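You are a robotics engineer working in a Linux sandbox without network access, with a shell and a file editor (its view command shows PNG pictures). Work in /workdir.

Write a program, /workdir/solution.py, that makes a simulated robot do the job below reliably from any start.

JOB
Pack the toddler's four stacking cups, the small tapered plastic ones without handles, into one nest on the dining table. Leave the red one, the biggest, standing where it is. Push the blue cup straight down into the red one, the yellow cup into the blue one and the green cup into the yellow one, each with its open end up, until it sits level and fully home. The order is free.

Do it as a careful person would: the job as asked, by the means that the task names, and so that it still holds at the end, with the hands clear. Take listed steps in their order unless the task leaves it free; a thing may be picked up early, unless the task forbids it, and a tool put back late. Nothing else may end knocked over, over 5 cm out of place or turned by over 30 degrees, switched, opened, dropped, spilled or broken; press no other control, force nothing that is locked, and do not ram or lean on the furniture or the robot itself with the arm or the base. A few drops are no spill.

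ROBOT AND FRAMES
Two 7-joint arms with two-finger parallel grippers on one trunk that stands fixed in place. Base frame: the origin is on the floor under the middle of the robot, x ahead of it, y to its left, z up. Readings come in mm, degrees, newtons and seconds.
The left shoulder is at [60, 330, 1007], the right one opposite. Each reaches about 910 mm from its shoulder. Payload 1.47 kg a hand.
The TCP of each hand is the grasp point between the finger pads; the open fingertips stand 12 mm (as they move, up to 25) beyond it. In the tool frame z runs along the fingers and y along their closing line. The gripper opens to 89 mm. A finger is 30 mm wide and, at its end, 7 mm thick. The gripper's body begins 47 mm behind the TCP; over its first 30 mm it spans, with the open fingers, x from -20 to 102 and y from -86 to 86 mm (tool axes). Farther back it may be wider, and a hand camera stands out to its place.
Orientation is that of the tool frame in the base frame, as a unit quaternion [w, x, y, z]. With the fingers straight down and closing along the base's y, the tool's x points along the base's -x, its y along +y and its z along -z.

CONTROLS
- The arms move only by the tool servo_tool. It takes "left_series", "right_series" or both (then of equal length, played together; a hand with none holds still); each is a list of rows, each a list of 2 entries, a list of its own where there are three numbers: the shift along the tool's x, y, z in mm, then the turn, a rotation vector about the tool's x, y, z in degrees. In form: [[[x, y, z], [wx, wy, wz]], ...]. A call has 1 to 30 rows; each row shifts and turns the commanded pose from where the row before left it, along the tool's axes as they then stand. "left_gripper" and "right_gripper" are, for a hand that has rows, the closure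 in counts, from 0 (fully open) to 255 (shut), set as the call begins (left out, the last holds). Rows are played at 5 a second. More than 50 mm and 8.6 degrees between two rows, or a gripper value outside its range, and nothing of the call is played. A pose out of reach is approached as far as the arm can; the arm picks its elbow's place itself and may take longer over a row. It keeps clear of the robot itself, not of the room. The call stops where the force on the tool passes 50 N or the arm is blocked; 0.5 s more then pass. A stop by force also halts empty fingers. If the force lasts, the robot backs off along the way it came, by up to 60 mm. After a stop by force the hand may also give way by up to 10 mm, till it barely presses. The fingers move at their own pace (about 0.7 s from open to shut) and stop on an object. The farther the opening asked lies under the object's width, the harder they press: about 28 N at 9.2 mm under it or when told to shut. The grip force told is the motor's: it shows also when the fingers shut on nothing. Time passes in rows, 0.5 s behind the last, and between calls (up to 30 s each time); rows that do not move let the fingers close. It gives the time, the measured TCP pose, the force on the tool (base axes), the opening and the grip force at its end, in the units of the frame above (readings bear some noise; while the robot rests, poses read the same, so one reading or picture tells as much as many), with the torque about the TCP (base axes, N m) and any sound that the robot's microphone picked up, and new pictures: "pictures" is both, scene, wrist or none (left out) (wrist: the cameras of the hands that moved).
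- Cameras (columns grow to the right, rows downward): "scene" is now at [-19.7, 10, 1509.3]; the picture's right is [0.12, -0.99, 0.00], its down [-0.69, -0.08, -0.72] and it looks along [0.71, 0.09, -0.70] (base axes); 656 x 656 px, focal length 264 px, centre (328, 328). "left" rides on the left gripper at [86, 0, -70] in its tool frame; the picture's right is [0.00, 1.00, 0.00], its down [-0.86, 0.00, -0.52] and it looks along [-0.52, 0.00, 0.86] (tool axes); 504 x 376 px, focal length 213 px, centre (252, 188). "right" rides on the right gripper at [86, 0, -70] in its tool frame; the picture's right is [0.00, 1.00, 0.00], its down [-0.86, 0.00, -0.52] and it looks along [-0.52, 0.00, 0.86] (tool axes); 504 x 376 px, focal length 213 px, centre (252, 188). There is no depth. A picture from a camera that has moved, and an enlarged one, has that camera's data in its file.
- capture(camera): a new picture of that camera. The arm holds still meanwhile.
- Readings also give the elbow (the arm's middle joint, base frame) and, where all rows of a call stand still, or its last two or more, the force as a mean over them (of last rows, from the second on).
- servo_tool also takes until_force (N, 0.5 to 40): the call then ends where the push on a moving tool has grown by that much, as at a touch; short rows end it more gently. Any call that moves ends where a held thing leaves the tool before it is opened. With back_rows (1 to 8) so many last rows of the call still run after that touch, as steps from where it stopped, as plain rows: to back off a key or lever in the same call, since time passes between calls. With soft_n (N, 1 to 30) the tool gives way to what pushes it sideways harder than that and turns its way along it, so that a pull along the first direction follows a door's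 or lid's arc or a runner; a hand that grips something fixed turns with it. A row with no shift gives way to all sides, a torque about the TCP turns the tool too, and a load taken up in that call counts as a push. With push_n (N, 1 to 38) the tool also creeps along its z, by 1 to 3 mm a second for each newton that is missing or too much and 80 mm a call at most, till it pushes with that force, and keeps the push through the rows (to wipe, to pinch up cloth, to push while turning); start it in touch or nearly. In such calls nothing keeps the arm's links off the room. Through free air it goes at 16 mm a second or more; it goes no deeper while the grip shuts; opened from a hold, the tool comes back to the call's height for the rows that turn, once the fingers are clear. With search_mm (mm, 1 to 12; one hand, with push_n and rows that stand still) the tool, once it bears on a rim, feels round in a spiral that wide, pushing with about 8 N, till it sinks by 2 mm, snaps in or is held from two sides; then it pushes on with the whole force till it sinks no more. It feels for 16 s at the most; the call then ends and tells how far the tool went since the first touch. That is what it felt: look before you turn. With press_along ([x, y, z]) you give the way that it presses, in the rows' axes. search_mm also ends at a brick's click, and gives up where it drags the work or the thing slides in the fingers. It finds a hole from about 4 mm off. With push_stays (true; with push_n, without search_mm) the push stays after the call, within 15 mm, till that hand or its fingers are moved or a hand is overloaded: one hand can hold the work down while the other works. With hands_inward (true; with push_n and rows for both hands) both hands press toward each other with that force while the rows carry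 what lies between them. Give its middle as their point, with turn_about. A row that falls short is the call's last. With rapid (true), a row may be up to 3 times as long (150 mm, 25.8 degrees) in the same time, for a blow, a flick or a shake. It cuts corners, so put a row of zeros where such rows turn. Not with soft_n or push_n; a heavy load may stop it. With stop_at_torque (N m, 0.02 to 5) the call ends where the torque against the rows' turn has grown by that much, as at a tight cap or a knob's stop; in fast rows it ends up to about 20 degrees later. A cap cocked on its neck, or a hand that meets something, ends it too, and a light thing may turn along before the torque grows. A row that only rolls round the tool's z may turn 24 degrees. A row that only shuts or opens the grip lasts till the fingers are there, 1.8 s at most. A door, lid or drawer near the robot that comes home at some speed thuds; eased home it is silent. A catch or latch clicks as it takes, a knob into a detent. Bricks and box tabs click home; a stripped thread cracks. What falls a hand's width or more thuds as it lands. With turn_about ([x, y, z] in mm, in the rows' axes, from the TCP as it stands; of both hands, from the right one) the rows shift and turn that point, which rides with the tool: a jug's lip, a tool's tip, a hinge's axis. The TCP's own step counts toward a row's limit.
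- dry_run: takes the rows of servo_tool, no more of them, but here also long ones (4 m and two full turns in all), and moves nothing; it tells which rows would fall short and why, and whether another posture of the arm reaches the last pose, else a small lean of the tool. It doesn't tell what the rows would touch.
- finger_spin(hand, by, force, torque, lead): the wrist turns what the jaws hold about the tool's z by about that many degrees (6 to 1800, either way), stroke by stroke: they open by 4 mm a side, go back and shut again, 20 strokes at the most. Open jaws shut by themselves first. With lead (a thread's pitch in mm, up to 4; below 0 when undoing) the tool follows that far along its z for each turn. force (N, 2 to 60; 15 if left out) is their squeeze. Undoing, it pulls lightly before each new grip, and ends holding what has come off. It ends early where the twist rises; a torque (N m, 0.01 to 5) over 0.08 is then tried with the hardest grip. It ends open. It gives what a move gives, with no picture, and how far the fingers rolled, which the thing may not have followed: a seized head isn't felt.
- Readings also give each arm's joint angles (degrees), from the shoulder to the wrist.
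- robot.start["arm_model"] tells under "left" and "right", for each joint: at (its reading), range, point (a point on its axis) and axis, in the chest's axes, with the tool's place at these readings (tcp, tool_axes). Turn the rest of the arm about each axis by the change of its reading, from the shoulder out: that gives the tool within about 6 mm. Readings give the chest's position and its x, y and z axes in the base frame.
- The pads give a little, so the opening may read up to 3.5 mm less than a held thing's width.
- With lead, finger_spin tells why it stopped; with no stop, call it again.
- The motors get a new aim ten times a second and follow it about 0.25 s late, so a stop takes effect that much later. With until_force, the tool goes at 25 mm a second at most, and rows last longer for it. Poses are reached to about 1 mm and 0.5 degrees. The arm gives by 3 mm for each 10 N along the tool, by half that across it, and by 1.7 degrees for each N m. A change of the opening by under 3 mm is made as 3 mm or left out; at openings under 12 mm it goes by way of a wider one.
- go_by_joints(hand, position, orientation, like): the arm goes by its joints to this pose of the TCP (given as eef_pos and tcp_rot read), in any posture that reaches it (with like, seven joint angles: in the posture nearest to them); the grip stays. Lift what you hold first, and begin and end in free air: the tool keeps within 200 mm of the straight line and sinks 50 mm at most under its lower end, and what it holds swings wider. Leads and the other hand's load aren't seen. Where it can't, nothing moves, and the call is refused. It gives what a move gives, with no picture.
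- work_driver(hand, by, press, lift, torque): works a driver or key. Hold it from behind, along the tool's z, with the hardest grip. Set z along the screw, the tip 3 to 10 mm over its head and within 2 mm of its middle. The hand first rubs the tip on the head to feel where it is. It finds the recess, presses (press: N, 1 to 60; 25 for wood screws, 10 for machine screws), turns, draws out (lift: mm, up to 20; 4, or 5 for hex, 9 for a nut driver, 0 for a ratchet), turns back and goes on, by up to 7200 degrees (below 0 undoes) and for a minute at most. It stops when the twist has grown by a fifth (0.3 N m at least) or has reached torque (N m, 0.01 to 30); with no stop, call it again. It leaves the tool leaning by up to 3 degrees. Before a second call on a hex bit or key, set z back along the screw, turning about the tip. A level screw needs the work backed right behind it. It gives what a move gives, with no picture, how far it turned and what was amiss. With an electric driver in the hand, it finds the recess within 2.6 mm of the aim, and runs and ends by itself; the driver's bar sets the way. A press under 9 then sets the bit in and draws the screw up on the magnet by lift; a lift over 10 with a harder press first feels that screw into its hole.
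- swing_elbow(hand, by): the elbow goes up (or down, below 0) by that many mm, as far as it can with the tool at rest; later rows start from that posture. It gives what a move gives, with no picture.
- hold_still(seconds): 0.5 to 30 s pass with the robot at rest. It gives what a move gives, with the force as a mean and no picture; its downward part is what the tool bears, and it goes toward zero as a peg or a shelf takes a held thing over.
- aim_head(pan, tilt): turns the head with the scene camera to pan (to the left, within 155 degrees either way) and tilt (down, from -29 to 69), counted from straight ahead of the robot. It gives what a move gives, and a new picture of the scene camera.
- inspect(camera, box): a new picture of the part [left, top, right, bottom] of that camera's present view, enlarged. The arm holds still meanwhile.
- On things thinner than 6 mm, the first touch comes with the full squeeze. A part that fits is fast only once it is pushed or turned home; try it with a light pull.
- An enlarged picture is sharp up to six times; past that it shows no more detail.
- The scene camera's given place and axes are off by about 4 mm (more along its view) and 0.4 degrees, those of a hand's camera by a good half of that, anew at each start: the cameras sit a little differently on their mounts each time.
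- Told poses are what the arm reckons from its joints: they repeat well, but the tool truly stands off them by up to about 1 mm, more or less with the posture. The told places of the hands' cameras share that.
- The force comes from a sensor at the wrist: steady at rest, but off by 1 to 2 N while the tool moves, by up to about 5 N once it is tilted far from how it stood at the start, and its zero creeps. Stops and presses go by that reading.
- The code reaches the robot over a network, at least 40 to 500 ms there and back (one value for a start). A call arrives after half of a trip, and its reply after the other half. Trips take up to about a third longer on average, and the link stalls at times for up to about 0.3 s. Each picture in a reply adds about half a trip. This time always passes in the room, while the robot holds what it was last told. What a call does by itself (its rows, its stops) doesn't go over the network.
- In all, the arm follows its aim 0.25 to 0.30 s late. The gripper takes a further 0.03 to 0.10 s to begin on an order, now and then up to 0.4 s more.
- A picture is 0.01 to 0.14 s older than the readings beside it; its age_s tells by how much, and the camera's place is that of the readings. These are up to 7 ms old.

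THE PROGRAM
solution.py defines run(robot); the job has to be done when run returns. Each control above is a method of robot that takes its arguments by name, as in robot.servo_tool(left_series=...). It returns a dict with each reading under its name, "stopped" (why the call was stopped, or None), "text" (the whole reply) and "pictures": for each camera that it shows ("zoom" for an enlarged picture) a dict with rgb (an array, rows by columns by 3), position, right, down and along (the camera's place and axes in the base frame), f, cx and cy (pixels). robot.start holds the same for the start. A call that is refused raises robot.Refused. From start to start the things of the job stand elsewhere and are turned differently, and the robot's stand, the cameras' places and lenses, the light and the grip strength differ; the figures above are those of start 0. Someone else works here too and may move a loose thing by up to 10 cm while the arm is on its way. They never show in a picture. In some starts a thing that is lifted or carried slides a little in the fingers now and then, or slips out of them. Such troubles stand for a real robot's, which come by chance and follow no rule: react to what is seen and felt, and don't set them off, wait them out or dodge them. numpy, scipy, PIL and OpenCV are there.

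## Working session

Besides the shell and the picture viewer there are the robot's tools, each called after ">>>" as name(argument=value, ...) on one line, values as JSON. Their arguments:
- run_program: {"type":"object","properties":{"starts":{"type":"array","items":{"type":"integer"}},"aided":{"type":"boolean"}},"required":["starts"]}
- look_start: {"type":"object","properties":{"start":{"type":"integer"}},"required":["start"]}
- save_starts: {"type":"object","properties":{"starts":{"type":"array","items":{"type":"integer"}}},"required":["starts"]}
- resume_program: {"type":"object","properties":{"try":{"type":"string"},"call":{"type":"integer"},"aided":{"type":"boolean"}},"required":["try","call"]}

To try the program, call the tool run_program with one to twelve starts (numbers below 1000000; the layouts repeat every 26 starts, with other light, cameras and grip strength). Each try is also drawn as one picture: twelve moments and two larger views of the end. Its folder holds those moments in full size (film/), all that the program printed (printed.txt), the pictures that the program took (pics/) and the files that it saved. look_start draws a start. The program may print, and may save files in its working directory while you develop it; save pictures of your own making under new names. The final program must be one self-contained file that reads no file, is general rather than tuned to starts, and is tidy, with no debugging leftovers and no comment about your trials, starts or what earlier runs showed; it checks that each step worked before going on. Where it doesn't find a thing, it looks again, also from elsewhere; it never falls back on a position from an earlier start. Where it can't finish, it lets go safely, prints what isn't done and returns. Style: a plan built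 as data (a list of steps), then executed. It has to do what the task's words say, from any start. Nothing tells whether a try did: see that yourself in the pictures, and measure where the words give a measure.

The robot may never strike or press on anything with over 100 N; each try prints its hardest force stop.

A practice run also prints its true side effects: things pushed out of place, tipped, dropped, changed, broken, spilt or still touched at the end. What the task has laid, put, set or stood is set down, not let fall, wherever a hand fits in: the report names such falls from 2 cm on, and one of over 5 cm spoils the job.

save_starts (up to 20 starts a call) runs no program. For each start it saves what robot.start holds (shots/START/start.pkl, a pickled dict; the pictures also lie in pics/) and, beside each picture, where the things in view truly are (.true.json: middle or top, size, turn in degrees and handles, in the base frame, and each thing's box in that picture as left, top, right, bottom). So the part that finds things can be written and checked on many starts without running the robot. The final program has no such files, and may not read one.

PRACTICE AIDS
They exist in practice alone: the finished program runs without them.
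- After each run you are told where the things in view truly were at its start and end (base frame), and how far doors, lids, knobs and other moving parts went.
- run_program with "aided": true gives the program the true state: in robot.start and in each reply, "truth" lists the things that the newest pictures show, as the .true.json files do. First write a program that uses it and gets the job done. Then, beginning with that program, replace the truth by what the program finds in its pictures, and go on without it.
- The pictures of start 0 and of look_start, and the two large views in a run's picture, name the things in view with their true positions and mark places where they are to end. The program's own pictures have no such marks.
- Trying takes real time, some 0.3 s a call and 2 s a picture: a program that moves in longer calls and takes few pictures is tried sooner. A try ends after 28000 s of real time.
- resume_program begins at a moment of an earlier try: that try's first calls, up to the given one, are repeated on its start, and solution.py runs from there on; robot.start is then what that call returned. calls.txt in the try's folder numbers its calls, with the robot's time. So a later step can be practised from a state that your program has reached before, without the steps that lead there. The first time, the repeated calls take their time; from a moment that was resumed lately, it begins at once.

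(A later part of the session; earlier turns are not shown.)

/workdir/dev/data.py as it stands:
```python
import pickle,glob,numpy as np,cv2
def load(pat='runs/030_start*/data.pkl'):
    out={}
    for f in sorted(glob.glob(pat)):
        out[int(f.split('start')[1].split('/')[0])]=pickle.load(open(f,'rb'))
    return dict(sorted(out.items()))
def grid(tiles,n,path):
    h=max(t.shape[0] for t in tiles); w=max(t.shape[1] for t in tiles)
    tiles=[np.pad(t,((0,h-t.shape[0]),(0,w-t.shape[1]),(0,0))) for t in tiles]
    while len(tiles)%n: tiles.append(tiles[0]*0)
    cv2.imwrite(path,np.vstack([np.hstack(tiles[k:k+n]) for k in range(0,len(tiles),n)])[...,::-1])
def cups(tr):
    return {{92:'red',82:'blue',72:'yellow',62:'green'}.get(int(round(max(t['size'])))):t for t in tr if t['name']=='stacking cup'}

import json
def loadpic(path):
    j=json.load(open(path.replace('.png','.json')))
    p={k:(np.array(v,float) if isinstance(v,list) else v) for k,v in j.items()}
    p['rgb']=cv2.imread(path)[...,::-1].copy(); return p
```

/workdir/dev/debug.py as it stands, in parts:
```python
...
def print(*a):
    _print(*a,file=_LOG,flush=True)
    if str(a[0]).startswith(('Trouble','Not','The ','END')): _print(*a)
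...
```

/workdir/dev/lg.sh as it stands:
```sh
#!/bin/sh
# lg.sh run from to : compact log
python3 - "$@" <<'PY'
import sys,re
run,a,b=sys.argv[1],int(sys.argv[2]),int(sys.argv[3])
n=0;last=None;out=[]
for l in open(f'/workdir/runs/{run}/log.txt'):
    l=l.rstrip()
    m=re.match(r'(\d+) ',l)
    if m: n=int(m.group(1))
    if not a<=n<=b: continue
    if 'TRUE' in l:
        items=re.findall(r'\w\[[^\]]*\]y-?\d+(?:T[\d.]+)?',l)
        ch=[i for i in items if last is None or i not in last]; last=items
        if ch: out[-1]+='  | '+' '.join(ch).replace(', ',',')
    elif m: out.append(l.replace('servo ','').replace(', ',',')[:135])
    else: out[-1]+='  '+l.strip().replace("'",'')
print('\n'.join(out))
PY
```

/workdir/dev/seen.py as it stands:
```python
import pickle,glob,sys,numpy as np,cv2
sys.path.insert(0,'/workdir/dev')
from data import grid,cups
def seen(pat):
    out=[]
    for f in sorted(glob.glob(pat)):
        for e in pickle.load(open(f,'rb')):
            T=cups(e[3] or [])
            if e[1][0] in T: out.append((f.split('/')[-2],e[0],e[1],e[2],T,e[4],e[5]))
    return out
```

```bash
cd /workdir; sh dev/lg.sh 049_start29 44 50 | cut -c1-260; grep -h -A3 "convey.carry" runs/049_*/log.txt runs/048_*/log.txt | grep "see \[" | awk '{print $NF}' | tr '\n' ' '; python3 - <<'E'
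import sys; sys.path.insert(0,'dev')
from seen import *
S=pickle.load(open('runs/049_start29/seen.pkl','rb'))
bad=[e for e in S if e[5]<0.35 and e[0]['position'][2]<1400 and e[2][1][0]-e[2][0][0]>100]
print([(e[1],e[4],e[5]) for e in bad])
grid([e[0]['rgb'] for e in bad[:2]],2,'dev/v.png')
E
```

```text
44 put_into.pick.close_on l t83.6 [882.7,158.2,831.2] F[0.0,0.1,-0.1] w86.1 g0.0  | b[604,0,775]y36 r[613,217,778]y-14 y[883,159,772]y-80 g[755,167,769]y157
45 put_into.pick.close_on.lower l t85.4 [882.6,158.4,801.7] F[0.2,-0.1,0.1] w86.1 g0.1
46 put_into.pick.close_on.set_fingers l t87.3 [882.6,158.4,801.7] F[0.1,0.1,0.2] w66.8 g24.2  | y[884,159,772]y-80
47 put_into.pick.carry l t89.0 [882.2,158.2,817.2] F[0.0,0.1,-0.5] w66.8 g24.6  | y[883,159,787]y-80  route [800.  75.] [676.  76.] True
48 put_into.convey.carry l t91.6 [800.4,75.1,818.5] F[0.0,0.1,-0.3] w66.8 g23.7  | y[801,76,788]y-87
49 put_into.convey.carry l t94.1 [675.2,76.5,818.3] F[0.0,0.3,-0.3] w66.8 g24.3  | y[676,77,788]y-99  held yellow 38 [ 0.8 -0.3] 0.94  see [blue] [6.053e+02 1.000e-01] 0.33  Trouble: the blue cup isnt where it was.
50 recover.set_down.lower l t95.2 [675.3,76.6,808.7] F[0.2,0.1,-0.5] w66.8 g24.4  | y[676,77,779]y-99
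0.33 0.65 0.67 0.35 0.94 0.88 0.77 0.73 0.69 0.9 0.69 0.65 0.83 0.96 1.0 0.81 0.71 0.71 0.9 [(['blue'], array([6.05313081e+02, 6.22136729e-02]), np.float64(0.3333333333333333))]
```

View /workdir/dev/v.png

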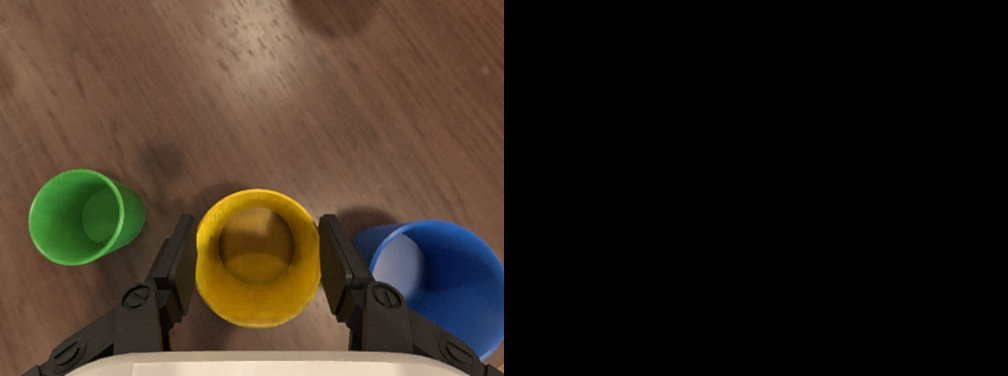

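```bash
cd /workdir && cat src/a_head.py src/b_see.py src/c_cal.py
```

```text
"""Nest four stacking cups inside the red one, and press each of them home.

Lengths are in mm, angles in degrees, forces in N, all in the robot's base frame.
"""
from collections import namedtuple

import cv2
import numpy as np
from scipy.ndimage import map_coordinates
from scipy.optimize import least_squares
from scipy.spatial.transform import Rotation

# The cups, biggest first. rim, foot: radii. seat: how far the cup's foot stands over that of
# the next bigger one when it is home. slack: how much higher it may be felt to stand.
Cup = namedtuple("Cup", "rim foot height seat slack")
CUPS = {
    "red": Cup(46, 38, 56, 0.0, 0.0),
    "blue": Cup(41, 34, 50, 8.5, 1.7),
    "yellow": Cup(36, 29.5, 44, 6.0, 2.2),
    "green": Cup(31, 25, 38, 4.0, 3.5),
}
RIDE = 8.0  # how much higher a cup can hang while its facets bear on those of the outer one
TABLE = 750.0  # height of the table top
UP = np.array([0.0, 0.0, 1.0])


# ---------------------------------------------------------------------------- seeing

TINT_LIMIT = {"red": 0.52, "yellow": 0.42, "green": 0.12, "blue": 0.12}
ANGLES = np.linspace(0, 2 * np.pi, 48, endpoint=False)
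SPOKES = np.column_stack([np.cos(ANGLES), np.sin(ANGLES)])
CIRCLE = np.column_stack([SPOKES, np.zeros(len(SPOKES))])


def project(picture, points):
    """Pixel places (column, row) of points; a pixel's middle lies at whole numbers."""
    offset = np.asarray(points, float) - picture["position"]
    depth = np.maximum(offset @ picture["along"], 1.0)
    return np.stack([picture["cx"] - 0.5 + picture["f"] * (offset @ picture["right"]) / depth,
                     picture["cy"] - 0.5 + picture["f"] * (offset @ picture["down"]) / depth], -1)


def sample(image, pixels):
    """The image's values at these pixel places; nan outside the picture."""
    return map_coordinates(image, [pixels[..., 1], pixels[..., 0]], order=1, cval=np.nan)


def colour_map(picture, name):
    """How strongly each pixel shows this cup's colour, and a mask of those that do."""
    rgb = cv2.GaussianBlur(picture["rgb"].astype(np.float32), (0, 0), 0.7)
    r, g, b = rgb.transpose(2, 0, 1)
    excess = {"red": r - np.maximum(g, b), "yellow": np.minimum(r, g) - b,
              "green": g - np.maximum(r, b), "blue": b - np.maximum(r, g)}[name]
    return excess, (excess > TINT_LIMIT[name] * (rgb.max(2) + 12)).astype(np.float32)


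def cup_shape(name, mouth=UP, lowest=TABLE):
    """Points round a cup's rim and foot, with its middle over the origin and its mouth that way."""
    cup = CUPS[name]
    half = UP * cup.height / 2
    across = np.cross(mouth, UP) if abs(mouth[2]) < 0.999 else np.array([1.0, 0.0, 0.0])
    across = across / np.linalg.norm(across)
    points = np.vstack([CIRCLE * cup.rim + half, CIRCLE * cup.foot - half])
    points = points @ [across, np.cross(mouth, across), mouth]
    return points + UP * (lowest - points[:, 2].min())


def outline(picture, shape, places, spokes=SPOKES):
    """The outermost pixel of a shape along each spoke, for each place that it may be at."""
    pixels = project(picture, np.column_stack([places, np.zeros(len(places))])[:, None] + shape)
    outermost = (pixels @ spokes.T).argmax(1)
    return np.take_along_axis(pixels, outermost[..., None], 1)


def rough_place(picture, shape, mask, region):
    """The place in the region (two corners) where the shape's outline fits the mask best."""
    places = np.mgrid[region[0][0]:region[1][0]:4.0, region[0][1]:region[1][1]:4.0].reshape(2, -1).T
    middles = np.column_stack([places, np.full(len(places), shape[:, 2].mean())])
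    scale = picture["f"] / np.maximum((middles - picture["position"]) @ picture["along"], 1.0)
    gaps = cv2.distanceTransform((mask == 0).astype(np.uint8), cv2.DIST_L2, 3)
    likely = sample(gaps, project(picture, middles)) < shape[:, 0].max() * scale
    if not likely.any():
        return None
    places, margin, spokes = places[likely], 3.5 * scale[likely, None, None], SPOKES[::2]
    edges = outline(picture, shape, places, spokes)
    contrast = sample(mask, edges - margin * spokes) - sample(mask, edges + margin * spokes)
    return places[np.nan_to_num(contrast).sum(1).argmax()]


def edge_offsets(image, pixels, normals, reach):
    """How far along each normal the image falls most steeply, and how steeply."""
    steps = np.arange(-reach - 1, reach + 1.01, 0.5)
    profiles = sample(image, pixels[:, None] + steps[:, None] * normals[:, None])
    fall = np.nan_to_num(profiles[:, :-2] - profiles[:, 2:])
    peak = fall[:, 1:-1].argmax(1) + 1
    before, top, after = (fall[np.arange(len(fall)), peak + k] for k in (-1, 0, 1))
    shift = np.clip(0.5 * (after - before) / np.maximum(2 * top - before - after, 1e-6), -1, 1)
    return steps[peak + 1] + 0.5 * shift, top


def fit_outline(picture, name, shape, place):
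    """The exact place of a shape of this colour, and the share of its outline that is seen."""
    strength, mask = colour_map(picture, name)
    scale = picture["f"] / np.linalg.norm([*place, shape[:, 2].max()] - picture["position"])
    swell = 0.0
    for reach in (5 * scale + 1, 3 * scale + 1, 3):
        pixels = outline(picture, shape, place[None])[0]
        pixels += SPOKES * edge_offsets(strength, pixels, SPOKES, reach)[0][:, None]
        inside = np.maximum(sample(mask, pixels - 1.5 * SPOKES), sample(mask, pixels - 3 * SPOKES))
        good = (inside > 0.5) & (sample(mask, pixels + 3 * SPOKES) < 0.5)

        def misfit(guess):
            gap = ((outline(picture, shape, guess[None, :2])[0] - pixels) * SPOKES).sum(1)
            return np.append((gap + guess[2] * scale)[good], guess[2])

        if good.sum() < 10:
            return None, 0.0
        fit = least_squares(misfit, [*place, swell], loss="cauchy", f_scale=0.5, diff_step=1e-4)
        place, swell = fit.x[:2], fit.x[2]
    borne_out = np.abs(fit.fun[:-1]) < max(1.0, scale)
    return place, borne_out.sum() / len(SPOKES) * (abs(swell) < max(2.5, 1 / scale))


def find_cup(picture, names, region):
    """Where the upright cup names[0], which holds the other names, stands in the region.

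    Gives its place and the share of its outline that the picture bears out. Where the
    second cup's rim hides that outline, this rim serves instead.
    """
    shapes = [cup_shape(names[0])]
    if len(names) > 1:
        inner = CUPS[names[1]]
        shapes.append(CIRCLE * inner.rim + UP * (TABLE + inner.height + inner.seat + RIDE / 2))
    whole = np.max([colour_map(picture, name)[1] for name in names], 0)
    whole = cv2.morphologyEx(whole, cv2.MORPH_CLOSE, np.ones((5, 5)))
    place = rough_place(picture, shapes[0], whole, region)
    best = None, 0.0
    for name, shape in zip(names, shapes):
        if place is not None and best[1] < 0.5:
            best = max(best, fit_outline(picture, name, shape, place), key=lambda fit: fit[1])
    return best


def share_in_mouth(picture, name, outer, place):
    """How much of the mouth of the cup that stands at this place shows another cup's colour."""
    cup = CUPS[outer]
    mouth = np.linspace(0.3, 1, 30)[:, None, None] * CIRCLE * (cup.rim - 3) + [*place, TABLE + cup.height]
    return np.nan_to_num(sample(colour_map(picture, name)[1], project(picture, mouth))).mean()


def find_nest(picture, names, region):
    """The place of the upright cup names[0], and it with the next names as far as it holds them."""
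    for count in range(1, len(names) + 1):
        place, quality = find_cup(picture, names[:count], region)
        if quality >= (0.6 if count == 1 else 0.4) and names[1:count] == [
                name for name in names[1:] if share_in_mouth(picture, name, names[0], place) > 0.02]:
            return place, names[:count]
    return None


# Straight edges of the open finger on the tool's +y side, as its camera sees them against
# what lies beyond; they run round the finger's tip, in the tool's axes.
FINGER_EDGES = [((15, 51.3, -4), (15, 51.3, 7)), ((14.1, 50.6, 11), (14.1, 48, 11)),
                ((9, 44.6, 10.5), (-11, 44.6, 10.5)), ((-15, 44.7, 5), (-15, 44.7, -20))]


def mount_error(picture, tcp, axes):
    """How far a hand camera sits from its told place (tool axes), judged by the open fingers.

    Gives None where the picture doesn't show their edges clearly.
    """
    marks, normals = [], []
    for side in (1, -1):
        for edge in FINGER_EDGES:
            line = tcp + (np.linspace(*edge, 8) * [1, side, 1]) @ axes.T
            du, dv = np.diff(project(picture, line[[0, -1]]), axis=0)[0]
            marks.append(line)
            normals.append(np.tile(side * np.array([-dv, du]) / np.hypot(du, dv), (8, 1)))
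    marks, normals = np.vstack(marks), np.vstack(normals)
    light = cv2.GaussianBlur(picture["rgb"].max(2).astype(np.float32), (0, 0), 0.7)

    def seen(error):
        return project(picture, marks - (error @ axes.T)[..., None, :])

    errors = np.mgrid[-10:10.1, -10:10.1, -10:10.1].reshape(3, -1).T
    pixels = seen(errors)
    rise = sample(light, pixels + 1.5 * normals) - sample(light, pixels - 1.5 * normals)
    error = errors[np.clip(np.nan_to_num(rise), -25, 25).sum(1).argmax()]
    for _ in range(2):
        pixels = seen(error)
        offsets, steepness = edge_offsets(-light, pixels, normals, 2)
        pixels += offsets[:, None] * normals
        clear = steepness > 4
        if clear.mean() < 0.7:
            return None
        fit = least_squares(lambda e: ((seen(e) - pixels) * normals).sum(1)[clear], error,
                            loss="cauchy", f_scale=0.5)
        error = fit.x
    return error if np.sum(np.abs(fit.fun) < 1) > 0.7 * len(marks) else None
```

```bash
cd /workdir && cat src/d_arm.py
```

```text
# ---------------------------------------------------------------------------- the arms

SHOULDERS = {"left": np.array([60.0, 330.0, 1007.0]), "right": np.array([60.0, -330.0, 1007.0])}
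PARKS = {"left": [330.0, 450.0, 1080.0], "right": [330.0, -450.0, 1080.0]}
PARK_JOINTS = [-10.0, 5.0, 20.0, 120.0, -5.0, 45.0, 5.0]
OPEN = 88.7  # the gripper's widest opening
REACH = 646.0  # the farthest that a wrist gets from its shoulder
TRAVEL = TABLE + 130  # TCP height at which the fingers and a held cup clear the other cups
STILL = [[0.0, 0.0, 0.0], [0.0, 0.0, 0.0]]


class Trouble(Exception):
    """Something didn't go as planned."""


def distance(a, b):
    """The level distance between two points."""
    return float(np.hypot(a[0] - b[0], a[1] - b[1]))


def tool_axes(heading, tilt):
    """Fingers down, leaning by tilt toward the heading, and closing across the heading."""
    return Rotation.from_euler("ZYZ", [heading, 180 - tilt, 180], degrees=True).as_matrix()


def fingertip(opening, x=-15.0):
    """A point between the fingers' ends, in the tool frame; x = -15 is lowest as they lean."""
    return np.array([x, 0.0, np.sqrt(55 ** 2 - (opening / 2 - 8.9) ** 2) - 30])


def hand_points(opening):
    """Points on the outside of the fingers and the gripper's body, in the tool frame."""
    half, end = opening / 2, fingertip(opening)[2]
    sections = [(half + 7, end), (half + 10, end - 20), (half + 26, end - 40), (half + 42, -47)]
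    fingers = [(x, side * y, z) for y, z in sections for x in (-17, 17) for side in (1, -1)]
    return np.array(fingers + [(-20, y, z) for y in range(-80, 81, 40) for z in (-47, -77)])


def stretch(hand, tcp, axes):
    """How far from the shoulder this pose needs the wrist."""
    wrist = tcp - 247 * axes[:, 2] - SHOULDERS[hand]
    along = wrist @ axes[:, 2]
    return np.hypot(along, np.linalg.norm(wrist - along * axes[:, 2]) - 76)


def inward(hand, point):
    """The level direction from a point to the shoulder."""
    return (SHOULDERS[hand] - point) * [1, 1, 0] / distance(SHOULDERS[hand], point)


def within_reach(hand, tcp, axes):
    """This TCP position, drawn level toward the shoulder as far as the reach needs."""
    while stretch(hand, tcp, axes) > REACH - 3 and distance(tcp, SHOULDERS[hand]) > 500:
        tcp = tcp + inward(hand, tcp)
    return tcp


def bearing(hand, point):
    """The heading from the shoulder to a point."""
    return np.degrees(np.arctan2(point[1] - SHOULDERS[hand][1], point[0] - SHOULDERS[hand][0]))


class Arm:
    """One arm. It keeps track of its commanded pose (aim, axes) and checks every move."""

    def __init__(self, robot, hand):
        self.robot, self.hand = robot, hand
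        self.mount_errors = []
        self.height_error, self.gauged_at = 0.0, None
        self.parked = False
        self.held = None
        self.read(robot.start)
        self.aim, self.axes = self.tcp, self.told_axes

    def read(self, reply):
        self.tcp = np.array(reply[f"{self.hand}_eef_pos"], float)
        self.told_axes = Rotation.from_quat(np.roll(reply[f"{self.hand}_tcp_rot"], -1)).as_matrix()
        self.force = np.array(reply[f"{self.hand}_ft_force"], float)
        self.opening = reply[f"{self.hand}_grip_width"]
        self.squeeze = reply[f"{self.hand}_grasp_force"]
        self.reply = reply

    def rows_to(self, aim, axes, step):
        turn = Rotation.from_matrix(self.axes.T @ axes).as_rotvec()
        count = int(max(1, np.ceil(np.linalg.norm(aim - self.aim) / step),
                        np.ceil(np.degrees(np.linalg.norm(turn)) / 8)))
        shift = self.axes.T @ (aim - self.aim) / count
        return [[Rotation.from_rotvec(-k * turn / count).apply(shift).tolist(),
                 np.degrees(turn / count).tolist()] for k in range(count)]

    def move(self, aim, axes=None, opening=None, step=45, rest=0, give=8, **options):
        """Go straight to a pose and rest there for some rows; True if a touch ended the move."""
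        aim, axes = np.array(aim, float), self.axes if axes is None else axes
        if aim[2] + (axes @ fingertip(self.opening))[2] < TABLE - give:
            raise Trouble(f"the {self.hand} hand would meet the table")
        if opening is not None:
            options[f"{self.hand}_gripper"] = int(np.clip(round((OPEN - opening) / 0.349), 0, 255))
        rows = self.rows_to(aim, axes, step) + [STILL] * rest
        self.parked = False
        self.read(self.robot.servo_tool(**{f"{self.hand}_series": rows}, **options))
        stopped = self.reply["stopped"]
        if stopped and "as much as was asked" in stopped:
            self.aim = self.tcp
            return True
        if stopped and "left the tool" in stopped and not self.held:
            self.aim, self.axes = self.tcp, self.told_axes
            return self.move(aim, axes, step=step, rest=rest, give=give, **options)
        if stopped or "out of reach" in self.reply["text"] or np.linalg.norm(self.tcp - aim) > give:
            self.aim, self.axes = self.tcp, self.told_axes
            raise Trouble(f"the {self.hand} arm didn't arrive: {stopped or 'it fell short'}")
        self.aim, self.axes = aim, axes
        return False

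    def set_fingers(self, opening):
        self.move(self.aim, opening=opening, rest=3)

    def lower(self, height, gently=False):
        """Go straight down to a height or to a touch; True if it touched."""
        step, force = (2, 2) if gently else (10, 4)
        return self.move([*self.aim[:2], height], step=step, until_force=force)

    def rise(self, height=TRAVEL):
        if self.aim[2] < height - 1:
            self.move([*self.aim[:2], height])

    def press(self, push):
        """From a touch, press straight down with this force and ease off again.

        The arm bends outward under the load, so its aim goes a little inward.
        """
        start = self.aim
        self.move(start + 2 * UP, rest=2)
        way = 0.28 * inward(self.hand, start) - UP
        try:
            if not self.move(start + (10 + 1.3 * push) * way, step=1.8, give=60, until_force=push):
                raise Trouble("the push didn't reach its force")
        finally:
            self.move(start + 4 * UP, step=5, give=60)

    def picture(self):
        """The picture of the last move, with the camera's place corrected."""
        picture = dict(self.reply["pictures"][self.hand])
        if self.opening > OPEN - 1 and self.squeeze < 3 and len(self.mount_errors) < 5:
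            error = mount_error(picture, self.tcp, self.told_axes)
            self.mount_errors += [] if error is None else [error]
        if self.mount_errors:
            picture["position"] = picture["position"] + self.told_axes @ np.median(self.mount_errors, 0)
        return picture

    def park(self):
        """Go up and back beside the trunk, out of the head camera's view of the table."""
        if self.parked:
            return
        self.rise()
        aim, axes = np.array(PARKS[self.hand]), tool_axes(0, 20)
        if self.tcp[2] < TRAVEL + 60:
            self.move((self.aim + aim) / 2, give=20)
        self.read(self.robot.go_by_joints(
            hand=self.hand, position=aim.tolist(), like=PARK_JOINTS,
            orientation=np.roll(Rotation.from_matrix(axes).as_quat(), 1).tolist()))
        if self.reply["stopped"] or np.linalg.norm(self.tcp - aim) > 8:
            self.aim, self.axes = self.tcp, self.told_axes
            raise Trouble(f"the {self.hand} arm didn't get out of the way")
        self.aim, self.axes, self.parked = aim, axes, True
```

```bash
cd /workdir && cat src/e_job.py
```

```text
# ---------------------------------------------------------------------------- the job

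FIELD = ((400, -400), (1050, 550))  # the part of the table where cups may stand
SPOTS = np.mgrid[590:801:15.0, -105:346:15.0].reshape(2, -1).T  # where they may be taken
MIDDLE = np.array([635.0, 0.0])  # both hands work upright here
HEAD_VIEWS = [(5, 45), (20, 38), (-12, 52)]  # pan, tilt
LOOKOUTS = [("left", (660, 230, 980)), ("right", (660, -70, 980))]
CARRY = 17.0  # a cup is carried so far over the table
BERTH = 20.0  # and so far from the other cups
FAR = 875.0  # the level distance from a shoulder up to which a cup is well within reach
FLOOR = 4.0  # thickness of a cup's floor
FACET = 22.5  # the cups' facets repeat after this turn
TWISTS = [FACET / 2, FACET / 4] * 4
FLOOR_PUSH, RIM_PUSH = 25.0, 15.0

Stance = namedtuple("Stance", "hand tilt headings")


def rim_height(name):
    return TABLE + CUPS[name].height


def grip_pose(name, place, lift, axes):
    """Where the TCP is when it holds a cup by the rim, so high over this place on the table."""
    rim = np.array([*place, rim_height(name) + lift])
    return rim - axes @ (fingertip(2 * CUPS[name].rim, -4.5) - [0, 0, 11.5])


class Job:
    """What is known about the cups, and the steps that pack them."""

    def __init__(self, robot):
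        self.robot = robot
        self.arms = {hand: Arm(robot, hand) for hand in SHOULDERS}
        self.arm = self.arms["left"]
        self.nests = {name: [name] for name in CUPS}  # each standing cup, with those in it
        self.places = {}  # of the standing cups
        self.set_heading = {}  # the hand's heading when it last let go of a cup
        self.seats = {}  # for each cup that is home, how far its foot is over the outer one's

    # ---- finding

    def nest_of(self, name):
        return next(outer for outer, names in self.nests.items() if name in names)

    def sight(self, picture, outer, spread, least):
        """Note where the picture shows this nest, near its known place; False if it doesn't."""
        before = self.places[outer]
        place, quality = find_cup(picture, self.nests[outer], (before - spread, before + spread))
        if quality >= least:
            self.places[outer] = place
        return quality >= least

    def views(self):
        """Pictures of the table: from the head, then from each hand."""
        for pan, tilt in HEAD_VIEWS:
            whole = self.robot.aim_head(pan=pan, tilt=tilt)["pictures"]["scene"]
            corners = project(whole, [(x, y, TABLE + 25) for x in (450, 1050) for y in (-300, 480)])
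            corners = np.clip(corners, 0, whole["rgb"].shape[1::-1])
            box = [int(edge) for edge in (*corners.min(0), *corners.max(0))]
            yield self.robot.inspect(camera="scene", box=box)["pictures"]["zoom"]
        for hand, lookout in LOOKOUTS:
            self.use(hand).move(lookout, tool_axes(0, 35), OPEN, rest=1, pictures="wrist")
            yield self.arm.picture()

    def survey(self):
        """Find out afresh where the cups stand, and which stand in which."""
        for arm in self.arms.values():
            arm.park()
        self.places, self.nests, missing = {}, {}, list(CUPS)
        for picture in self.views():
            for name in list(missing):
                found = name in missing and find_nest(picture, missing[missing.index(name):], FIELD)
                if found:
                    self.places[name], self.nests[name] = found
                    missing = [other for other in missing if other not in self.nests[name]]
            if not missing:
                break
        for name in [*self.nests, *missing]:
            self.seats.pop(name, None)
        if missing:
            raise Trouble(f"no upright {' or '.join(missing)} cup is in sight")

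    def look(self, outer):
        """Find a nest in the hand's last picture, and its neighbours too; how far it moved."""
        picture, before = self.arm.picture(), self.places[outer]
        for other, place in self.places.items():
            if other not in (outer, self.arm.held) and distance(place, before) < 150:
                self.sight(picture, other, 30, 0.7)
        clear_view = not self.arm.held and len(self.nests[outer]) == 1
        if not self.sight(picture, outer, 140, 0.6 if clear_view else 0.35):
            raise Trouble(f"the {outer} cup isn't where it was")
        return distance(before, self.places[outer])

    # ---- reaching

    def use(self, hand):
        """Make this hand the working one, with the other out of the way."""
        if hand != self.arm.hand:
            self.arm.park()
            self.arm = self.arms[hand]
        return self.arm

    def crowding(self, tcp, axes, opening):
        """How far the hand comes inside a margin round the cups other than the one under it."""
        points = tcp + hand_points(opening) @ axes.T
        return max([0.0] + [
            np.minimum(CUPS[name].rim + 10 - np.hypot(*(points[:, :2] - place).T),
                       rim_height(name) + 12 - points[:, 2]).max()
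            for name, place in self.places.items()
            if name != self.arm.held and distance(place, tcp) > 30])

    def stance(self, sites, opening, tilts=range(10, 67, 2), swing=0):
        """The best hand and tilt, and a heading for each site (a TCP position); None if none."""
        choices = []
        for hand in SHOULDERS:
            for tilt in tilts:
                best = [self.heading(hand, tilt, np.array(site), opening, swing) for site in sites]
                if None not in best:
                    cost = tilt + sum(cost for cost, _ in best) + 12 * (hand != self.arm.hand)
                    choices.append((cost, Stance(hand, tilt, [heading for _, heading in best])))
        return min(choices)[1] if choices else None

    def heading(self, hand, tilt, site, opening, swing):
        """The cost and value of the best heading at a site; None if it is out of reach."""
        outward, choices = bearing(hand, site), []
        for aside in (0, 12, -12, 25, -25, 40, -40):
            need = max(stretch(hand, np.array([*site[:2], z]), tool_axes(outward + aside + turn, tilt))
                       for z in (site[2], TRAVEL) for turn in {-swing, swing})
            if need < REACH + 5:
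                crowding = self.crowding(site, tool_axes(outward + aside, tilt), opening)
                strain = max(0.0, need - REACH + 14)
                choices.append((2 * crowding + 5 * strain + 0.1 * abs(aside), outward + aside))
            if not choices or crowding == 0:
                break
        if choices:
            cost, heading = min(choices)
            return cost + 0.02 * distance(site, SHOULDERS[hand]), heading
        return None

    def approach(self, outer, choose):
        """Hover over a nest, in the stance that choose() gives, till it is seen to stay put."""
        stance, chosen_for = None, None
        for _ in range(8):
            place = self.places[outer]
            if stance is None or distance(place, chosen_for) > 4:
                stance, chosen_for = choose(), place
                if stance is None:
                    raise Trouble(f"the {outer} cup is out of reach")
            arm = self.use(stance.hand)
            close = distance(arm.aim, place) < 45
            if not close:
                arm.rise()
            axes = tool_axes(stance.headings[0], stance.tilt)
            hover = np.array([*place, rim_height(outer) + 55 if close else TRAVEL])
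            arm.move(within_reach(arm.hand, hover, axes), axes, OPEN, rest=2, pictures="wrist")
            if self.look(outer) < 3 and close:
                return stance
        raise Trouble(f"the {outer} cup keeps moving")

    # ---- carrying

    def holds(self):
        width = 2 * CUPS[self.arm.held].rim
        return self.arm.squeeze > 5 and width - 8 < self.arm.opening < width + 3

    def check_hold(self):
        if not self.holds():
            raise Trouble(f"the {self.arm.held} cup isn't in the fingers")

    def carry(self, place, lift, axes=None, **options):
        """Move the held cup straight to a place, with its foot so high over the table."""
        arm = self.arm
        axes = arm.axes if axes is None else axes
        aim = within_reach(arm.hand, grip_pose(arm.held, place, lift, axes), axes)
        arm.move(aim, axes, step=20, **options)
        self.check_hold()

    def close_on(self, name, grip):
        """Lower the open fingers round a cup, to this TCP position, and shut them on it."""
        arm, width = self.arm, 2 * CUPS[name].rim
        arm.move(within_reach(arm.hand, grip + 30 * UP, arm.axes), opening=min(width + 14, OPEN), rest=1)
        if arm.lower(grip[2]):
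            raise Trouble(f"the fingers met something at the {name} cup")
        arm.held = name
        arm.set_fingers(width - 15)

    def stretched_to(self, name):
        """The stance that gets closest to a far cup."""
        hand = min(SHOULDERS, key=lambda hand: distance(SHOULDERS[hand], self.places[name]))
        return Stance(hand, 60, [bearing(hand, self.places[name])])

    def draw_near(self, name):
        """Take a far cup by as much of its near side as the fingers get, and slide it closer."""
        arm, place = self.arm, self.places[name]
        excess = distance(place, SHOULDERS[arm.hand]) - FAR
        grip = within_reach(arm.hand, grip_pose(name, place, -4, arm.axes), arm.axes)
        if excess < 0 or distance(grip, place) > CUPS[name].rim + 12:
            raise Trouble(f"the {name} cup can't be taken to its place")
        pull = (excess + 10) * inward(arm.hand, grip)
        try:
            self.close_on(name, grip)
            arm.move(arm.aim + pull + UP, step=5)
        finally:
            arm.held = None
            arm.set_fingers(OPEN)
        self.places[name] = place + pull[:2]
        arm.rise(rim_height(name) + 55)

    def pick(self, name, goal):
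        """Lift a cup by its rim, in a stance that also serves at the place goal() gives."""
        def choose():
            sites = [(*self.places[name], rim_height(name)), (*goal(), rim_height(name) + 10)]
            return self.stance(sites, min(2 * CUPS[name].rim + 14, OPEN)) or self.stretched_to(name)

        for _ in range(3):
            stance = self.approach(name, choose)
            if len(stance.headings) == 2:
                grip = grip_pose(name, self.places[name], 0, self.arm.axes)
                self.close_on(name, within_reach(stance.hand, grip, self.arm.axes))
                self.check_hold()
                self.carry(self.places[name], CARRY)
                return stance
            self.draw_near(name)
        raise Trouble(f"the {name} cup stays out of reach")

    def route(self, ends):
        """The held cup's shortest way to one of the ends: a bend, the end, and if it is clear."""
        name, shoulder = self.arm.held, SHOULDERS[self.arm.hand]
        start = self.places[name]
        limit = max(distance(place, shoulder) for place in (start, *ends))
        bends = [spot for spot in SPOTS if distance(spot, shoulder) < limit]
        ways = np.array([(start, bend, end) for end in ends for bend in (start, *bends)])
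        points = np.linspace(ways[:, :-1], ways[:, 1:], 40)
        clear = np.ones(len(ways), bool)
        for other, place in self.places.items():
            if other != name:
                need = min(CUPS[name].rim + CUPS[other].rim + BERTH, distance(place, start) - 1)
                clear &= np.linalg.norm(points - place, axis=3).min((0, 2)) > need
        length = np.linalg.norm(np.diff(ways, axis=1), axis=2).sum(1)
        best = np.lexsort([length.round(), ~clear])[0]
        return ways[best, 1], ways[best, 2], clear[best]

    def convey(self, ends, stance):
        """Carry the held cup to one of these places: low round the others, or else over them."""
        name, arm = self.arm.held, self.arm
        bend, end, clear = self.route(ends)
        print("route", bend, end.round(), clear)
        lift = CARRY if clear else CUPS["red"].height + BERTH
        if not clear:
            self.carry(self.places[name], lift)
        elif distance(bend, self.places[name]) > 0:
            self.carry(bend, lift, tool_axes(bearing(arm.hand, bend), stance.tilt))
        self.carry(end, lift, tool_axes(stance.headings[1], stance.tilt), rest=2, pictures="wrist")
        self.places[name] = end
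        seen, quality = fit_outline(arm.picture(), name, cup_shape(name, UP, TABLE + lift), end)
        print("held", name, stance.tilt, None if seen is None else (seen - end).round(1), round(quality, 2))

    def let_go(self):
        name, self.arm.held = self.arm.held, None
        self.arm.move(self.arm.aim + 0.5 * UP, opening=2 * CUPS[name].rim + 6.7, rest=3)

    def set_down(self):
        """Stand the held cup on the table, at the last bare place that it was over."""
        name, arm = self.arm.held, self.arm
        grip = grip_pose(name, self.places[name], 0, arm.axes)
        if distance(grip, arm.aim) > 10:
            arm.rise()
            arm.move([*grip[:2], TRAVEL], step=20)
        if not arm.lower(grip[2] + 8):
            arm.lower(grip[2] - 6, gently=True)
        self.let_go()
        arm.rise()

    def bring_near(self, name):
        """Move a cup to where both hands can reach down into it, unless one of them will do."""
        if name not in self.nests or (np.abs(self.places[name] - MIDDLE) < (50, 100)).all():
            return
        others = np.array([place for other, place in self.places.items() if other != name])
        here, *sites = [(*place, rim_height(name)) for place in (self.places[name], *others)]
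        if self.floor_stance(self.places[name], 10) and all(
                self.stance([here, site], OPEN, range(10, 57, 4)) for site in sites):
            return
        spots = SPOTS[(np.abs(SPOTS - MIDDLE) < (35, 85)).all(1)]
        room = np.linalg.norm(spots[:, None] - others, axis=2).min(1)
        spot = spots[(np.minimum(room, 160) - 0.05 * np.abs(spots[:, 1])).argmax()]
        self.convey([spot], self.pick(name, lambda: spot))
        self.set_down()

    def places_beside(self, nest, stance):
        """Places for the held cup, over the table, from where its hand's camera sees this nest."""
        name, hand, heading = self.arm.held, self.arm.hand, stance.headings[1]
        sides = np.radians(heading + np.arange(80, 281, 25))
        gap = CUPS[name].rim + CUPS[nest].rim + BERTH + 4
        places = self.places[nest] + gap * np.column_stack([np.cos(sides), np.sin(sides)])
        axes = tool_axes(heading, stance.tilt)
        places = [place for place in places if all(
            stretch(hand, grip_pose(name, place, lift, axes), axes) < REACH - 3 for lift in (0, 80))]
        if not places:
            raise Trouble(f"the {nest} cup is out of reach")
        least = min(SPOTS[0, 0], max(place[0] for place in places))
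        return [place for place in places if place[0] >= least]

    def put_into(self, name, outer):
        """Lower a cup into the next bigger one till the fingers meet the nest's rim."""
        if name not in self.nests:
            return
        nest = self.nest_of(outer)
        stance = self.pick(name, lambda: self.places[nest])
        self.convey(self.places_beside(nest, stance), stance)
        arm = self.arm
        if self.look(nest) > 4:
            arm.move(arm.aim, rest=3, pictures="wrist")
            if self.look(nest) > 3:
                raise Trouble(f"the {nest} cup is moving")
        for place in (self.places[name], self.places[nest]):
            self.carry(place, CUPS[nest].height + BERTH)
        if distance(arm.aim, grip_pose(name, self.places[nest], 0, arm.axes)) > 3:
            raise Trouble(f"the {nest} cup is out of reach")
        on_rim = rim_height(nest) - (arm.axes @ fingertip(arm.opening))[2]
        if arm.lower(on_rim + 5):
            raise Trouble(f"the {name} cup didn't go into the {outer} one")
        self.check_hold()
        if not arm.lower(on_rim - 5, gently=True):
            raise Trouble(f"the {outer} cup wasn't there to take the {name} one")
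        self.let_go()
        self.nests[nest] += self.nests.pop(name)
        del self.places[name]
        self.set_heading[name] = stance.headings[1]
        arm.rise(rim_height(nest) + 55)

    # ---- seating

    def floor_stance(self, place, most_tilt):
        return self.stance([(*place, TABLE + 30)], 0, range(0, most_tilt + 1, 2))

    def shut_tips_at(self, point):
        """The TCP position at which the shut fingers stand on this point."""
        axes = self.arm.axes
        tcp = point - axes @ fingertip(0, -17 * abs(axes[2, 0]))
        return np.array([*tcp[:2], point[2] + self.arm.height_error - (axes @ fingertip(0))[2]])

    def feel(self, point, spread):
        """Rest the shut fingertips on what is up to spread over this point; how far over it is."""
        arm, tcp = self.arm, self.shut_tips_at(point)
        top = tcp[2] + spread + 3
        if arm.aim[2] > top + 3:
            arm.move([*tcp[:2], arm.aim[2]], opening=0, rest=3)
            if arm.lower(top):
                raise Trouble("the fingers met something too soon")
        if not arm.lower(tcp[2] - 4, gently=True):
            raise Trouble("the fingers felt nothing")
        return arm.tcp[2] - tcp[2]

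    def gauge(self, nest):
        """Touch the bare table near a nest, to know exactly how high the fingertips are there."""
        arm, place = self.arm, self.places[nest]
        if arm.gauged_at is not None and distance(arm.gauged_at, place) < 50:
            return
        for spot in sorted(SPOTS, key=lambda spot: distance(spot, place)):
            point = np.array([*spot, TABLE])
            tcp = self.shut_tips_at(point)
            if (all(distance(spot, other) > 75 for other in self.places.values())
                    and not self.crowding(tcp, arm.axes, 0) and stretch(arm.hand, tcp, arm.axes) < REACH - 10):
                hover = arm.aim[2]
                arm.height_error += self.feel(point, 2)
                print("gauge", arm.hand, spot, round(arm.height_error, 1))
                arm.gauged_at = place
                arm.rise(hover)
                return

    def push_points(self, name):
        """Hover over a nested cup; where to push it, at their height if it stood on the table.

        That is its floor, or both sides of its rim if it is filled or in the red cup, which
        may stand too far off to reach down into.
        """
        nest, cup = self.nest_of(name), CUPS[name]
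        if name == self.nests[nest][-1] and nest != "red":
            self.approach(nest, lambda: self.floor_stance(self.places[nest], 20))
            return [np.array([*self.places[nest], TABLE + FLOOR])], FLOOR_PUSH
        self.approach(nest, lambda: self.stance([(*self.places[nest], rim_height(name) + 20)], 0))
        middle, side = np.array([*self.places[nest], rim_height(name)]), self.arm.axes[:, 1]
        return [middle + way * (cup.rim - 4.5) * side for way in (1, -1)], RIM_PUSH

    def twist(self, name, proud, turn, patience):
        """Take a cup by what sticks out of the nest, lift it free, turn it and let it slide back.

        The outer cup may cling to it, so it first hangs just over the table till that has let go.
        """
        nest, width = self.nest_of(name), 2 * CUPS[name].rim
        stance = self.approach(nest, lambda: self.stance(
            [(*self.places[nest], rim_height(nest) + 12)], OPEN, range(20, 67, 2), swing=17))
        arm, middle = self.arm, stance.headings[0] - turn / 2
        heading = middle + (self.set_heading.get(name, 0) - middle + FACET / 2) % FACET - FACET / 2
        over_rim = np.array([*self.places[nest], rim_height(nest) + arm.height_error + 0.7])
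        before, after = tool_axes(heading, stance.tilt), tool_axes(heading + turn, stance.tilt)
        grip, release = (over_rim - axes @ fingertip(width - 3) for axes in (before, after))
        arm.move(grip + 20 * UP, before, width + 6.7, rest=2)
        if not arm.lower(grip[2], gently=True):
            try:
                arm.set_fingers(width - 9)
                if arm.squeeze > 5:
                    lift = max(13 - proud, 5) * UP
                    arm.move(grip + 4 * UP)
                    self.robot.hold_still(seconds=patience)
                    arm.move(grip + lift)
                    arm.move(release + lift, after)
                    self.set_heading[name] = heading + turn
            finally:
                arm.set_fingers(width + 6.7)
        arm.rise(rim_height(nest) + 55)

    def push_home(self, name):
        """Press a cup home; while it rides on the outer one's facets, turn it first."""
        cup, nest = CUPS[name], self.nest_of(name)
        under = self.nests[nest][1:self.nests[nest].index(name)]
        if name in self.seats or not set(under) <= set(self.seats):
            return
        seat = (sum(self.seats[other] for other in under) + cup.seat) * UP
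        for count, turn in enumerate([*TWISTS, None]):
            points, push = self.push_points(name)
            self.gauge(nest)
            for point in points:
                proud = self.feel(point + seat, RIDE)
                print("seat", name, round(proud, 1))
                if proud < cup.slack:
                    self.arm.press(push)
                    proud = self.feel(point + seat, RIDE)
                    print("pressed", name, round(proud, 1))
                self.arm.rise(rim_height(nest) + 55)
                if proud >= cup.slack:
                    break
            else:
                self.seats[name] = cup.seat + proud
                return
            if turn:
                print("turn", turn)
                self.twist(name, proud, turn, patience=8 + 3 * count)
        raise Trouble(f"the {name} cup won't go home")

    def undone(self):
        return [f"the {name} cup isn't pressed home" for name in list(CUPS)[1:] if name not in self.seats]

    def recover(self):
        """Set down what the hand still holds, and raise the hand."""
        arm = self.arm
        try:
            if arm.held and self.holds():
                self.set_down()
            elif arm.held:
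                for name in self.nests[arm.held]:
                    self.seats.pop(name, None)
                self.let_go()
            arm.rise()
        except (Trouble, self.robot.Refused) as trouble:
            print(f"Trouble: {trouble}.")


Step = namedtuple("Step", "action cups")
PLAN = [
    Step(Job.survey, ()),
    Step(Job.bring_near, ("blue",)),
    Step(Job.put_into, ("yellow", "blue")),
    Step(Job.push_home, ("yellow",)),
    Step(Job.put_into, ("green", "yellow")),
    Step(Job.push_home, ("green",)),
    Step(Job.put_into, ("blue", "red")),
    Step(Job.push_home, ("blue",)),
    Step(Job.survey, ()),
]
ROUNDS = 6  # after a trouble the plan is gone through again; each step skips what is done


def run(robot):
    job = Job(robot)
    for _ in range(ROUNDS):
        try:
            for step in PLAN:
                step.action(job, *step.cups)
            if not job.undone():
                print("The four cups are nested and pressed home.")
                return
        except (Trouble, robot.Refused) as trouble:
            print(f"Trouble: {trouble}.")
            job.recover()
    print(f"Not done: {', '.join(job.undone()) or 'the finished nest could not be checked'}.")
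```

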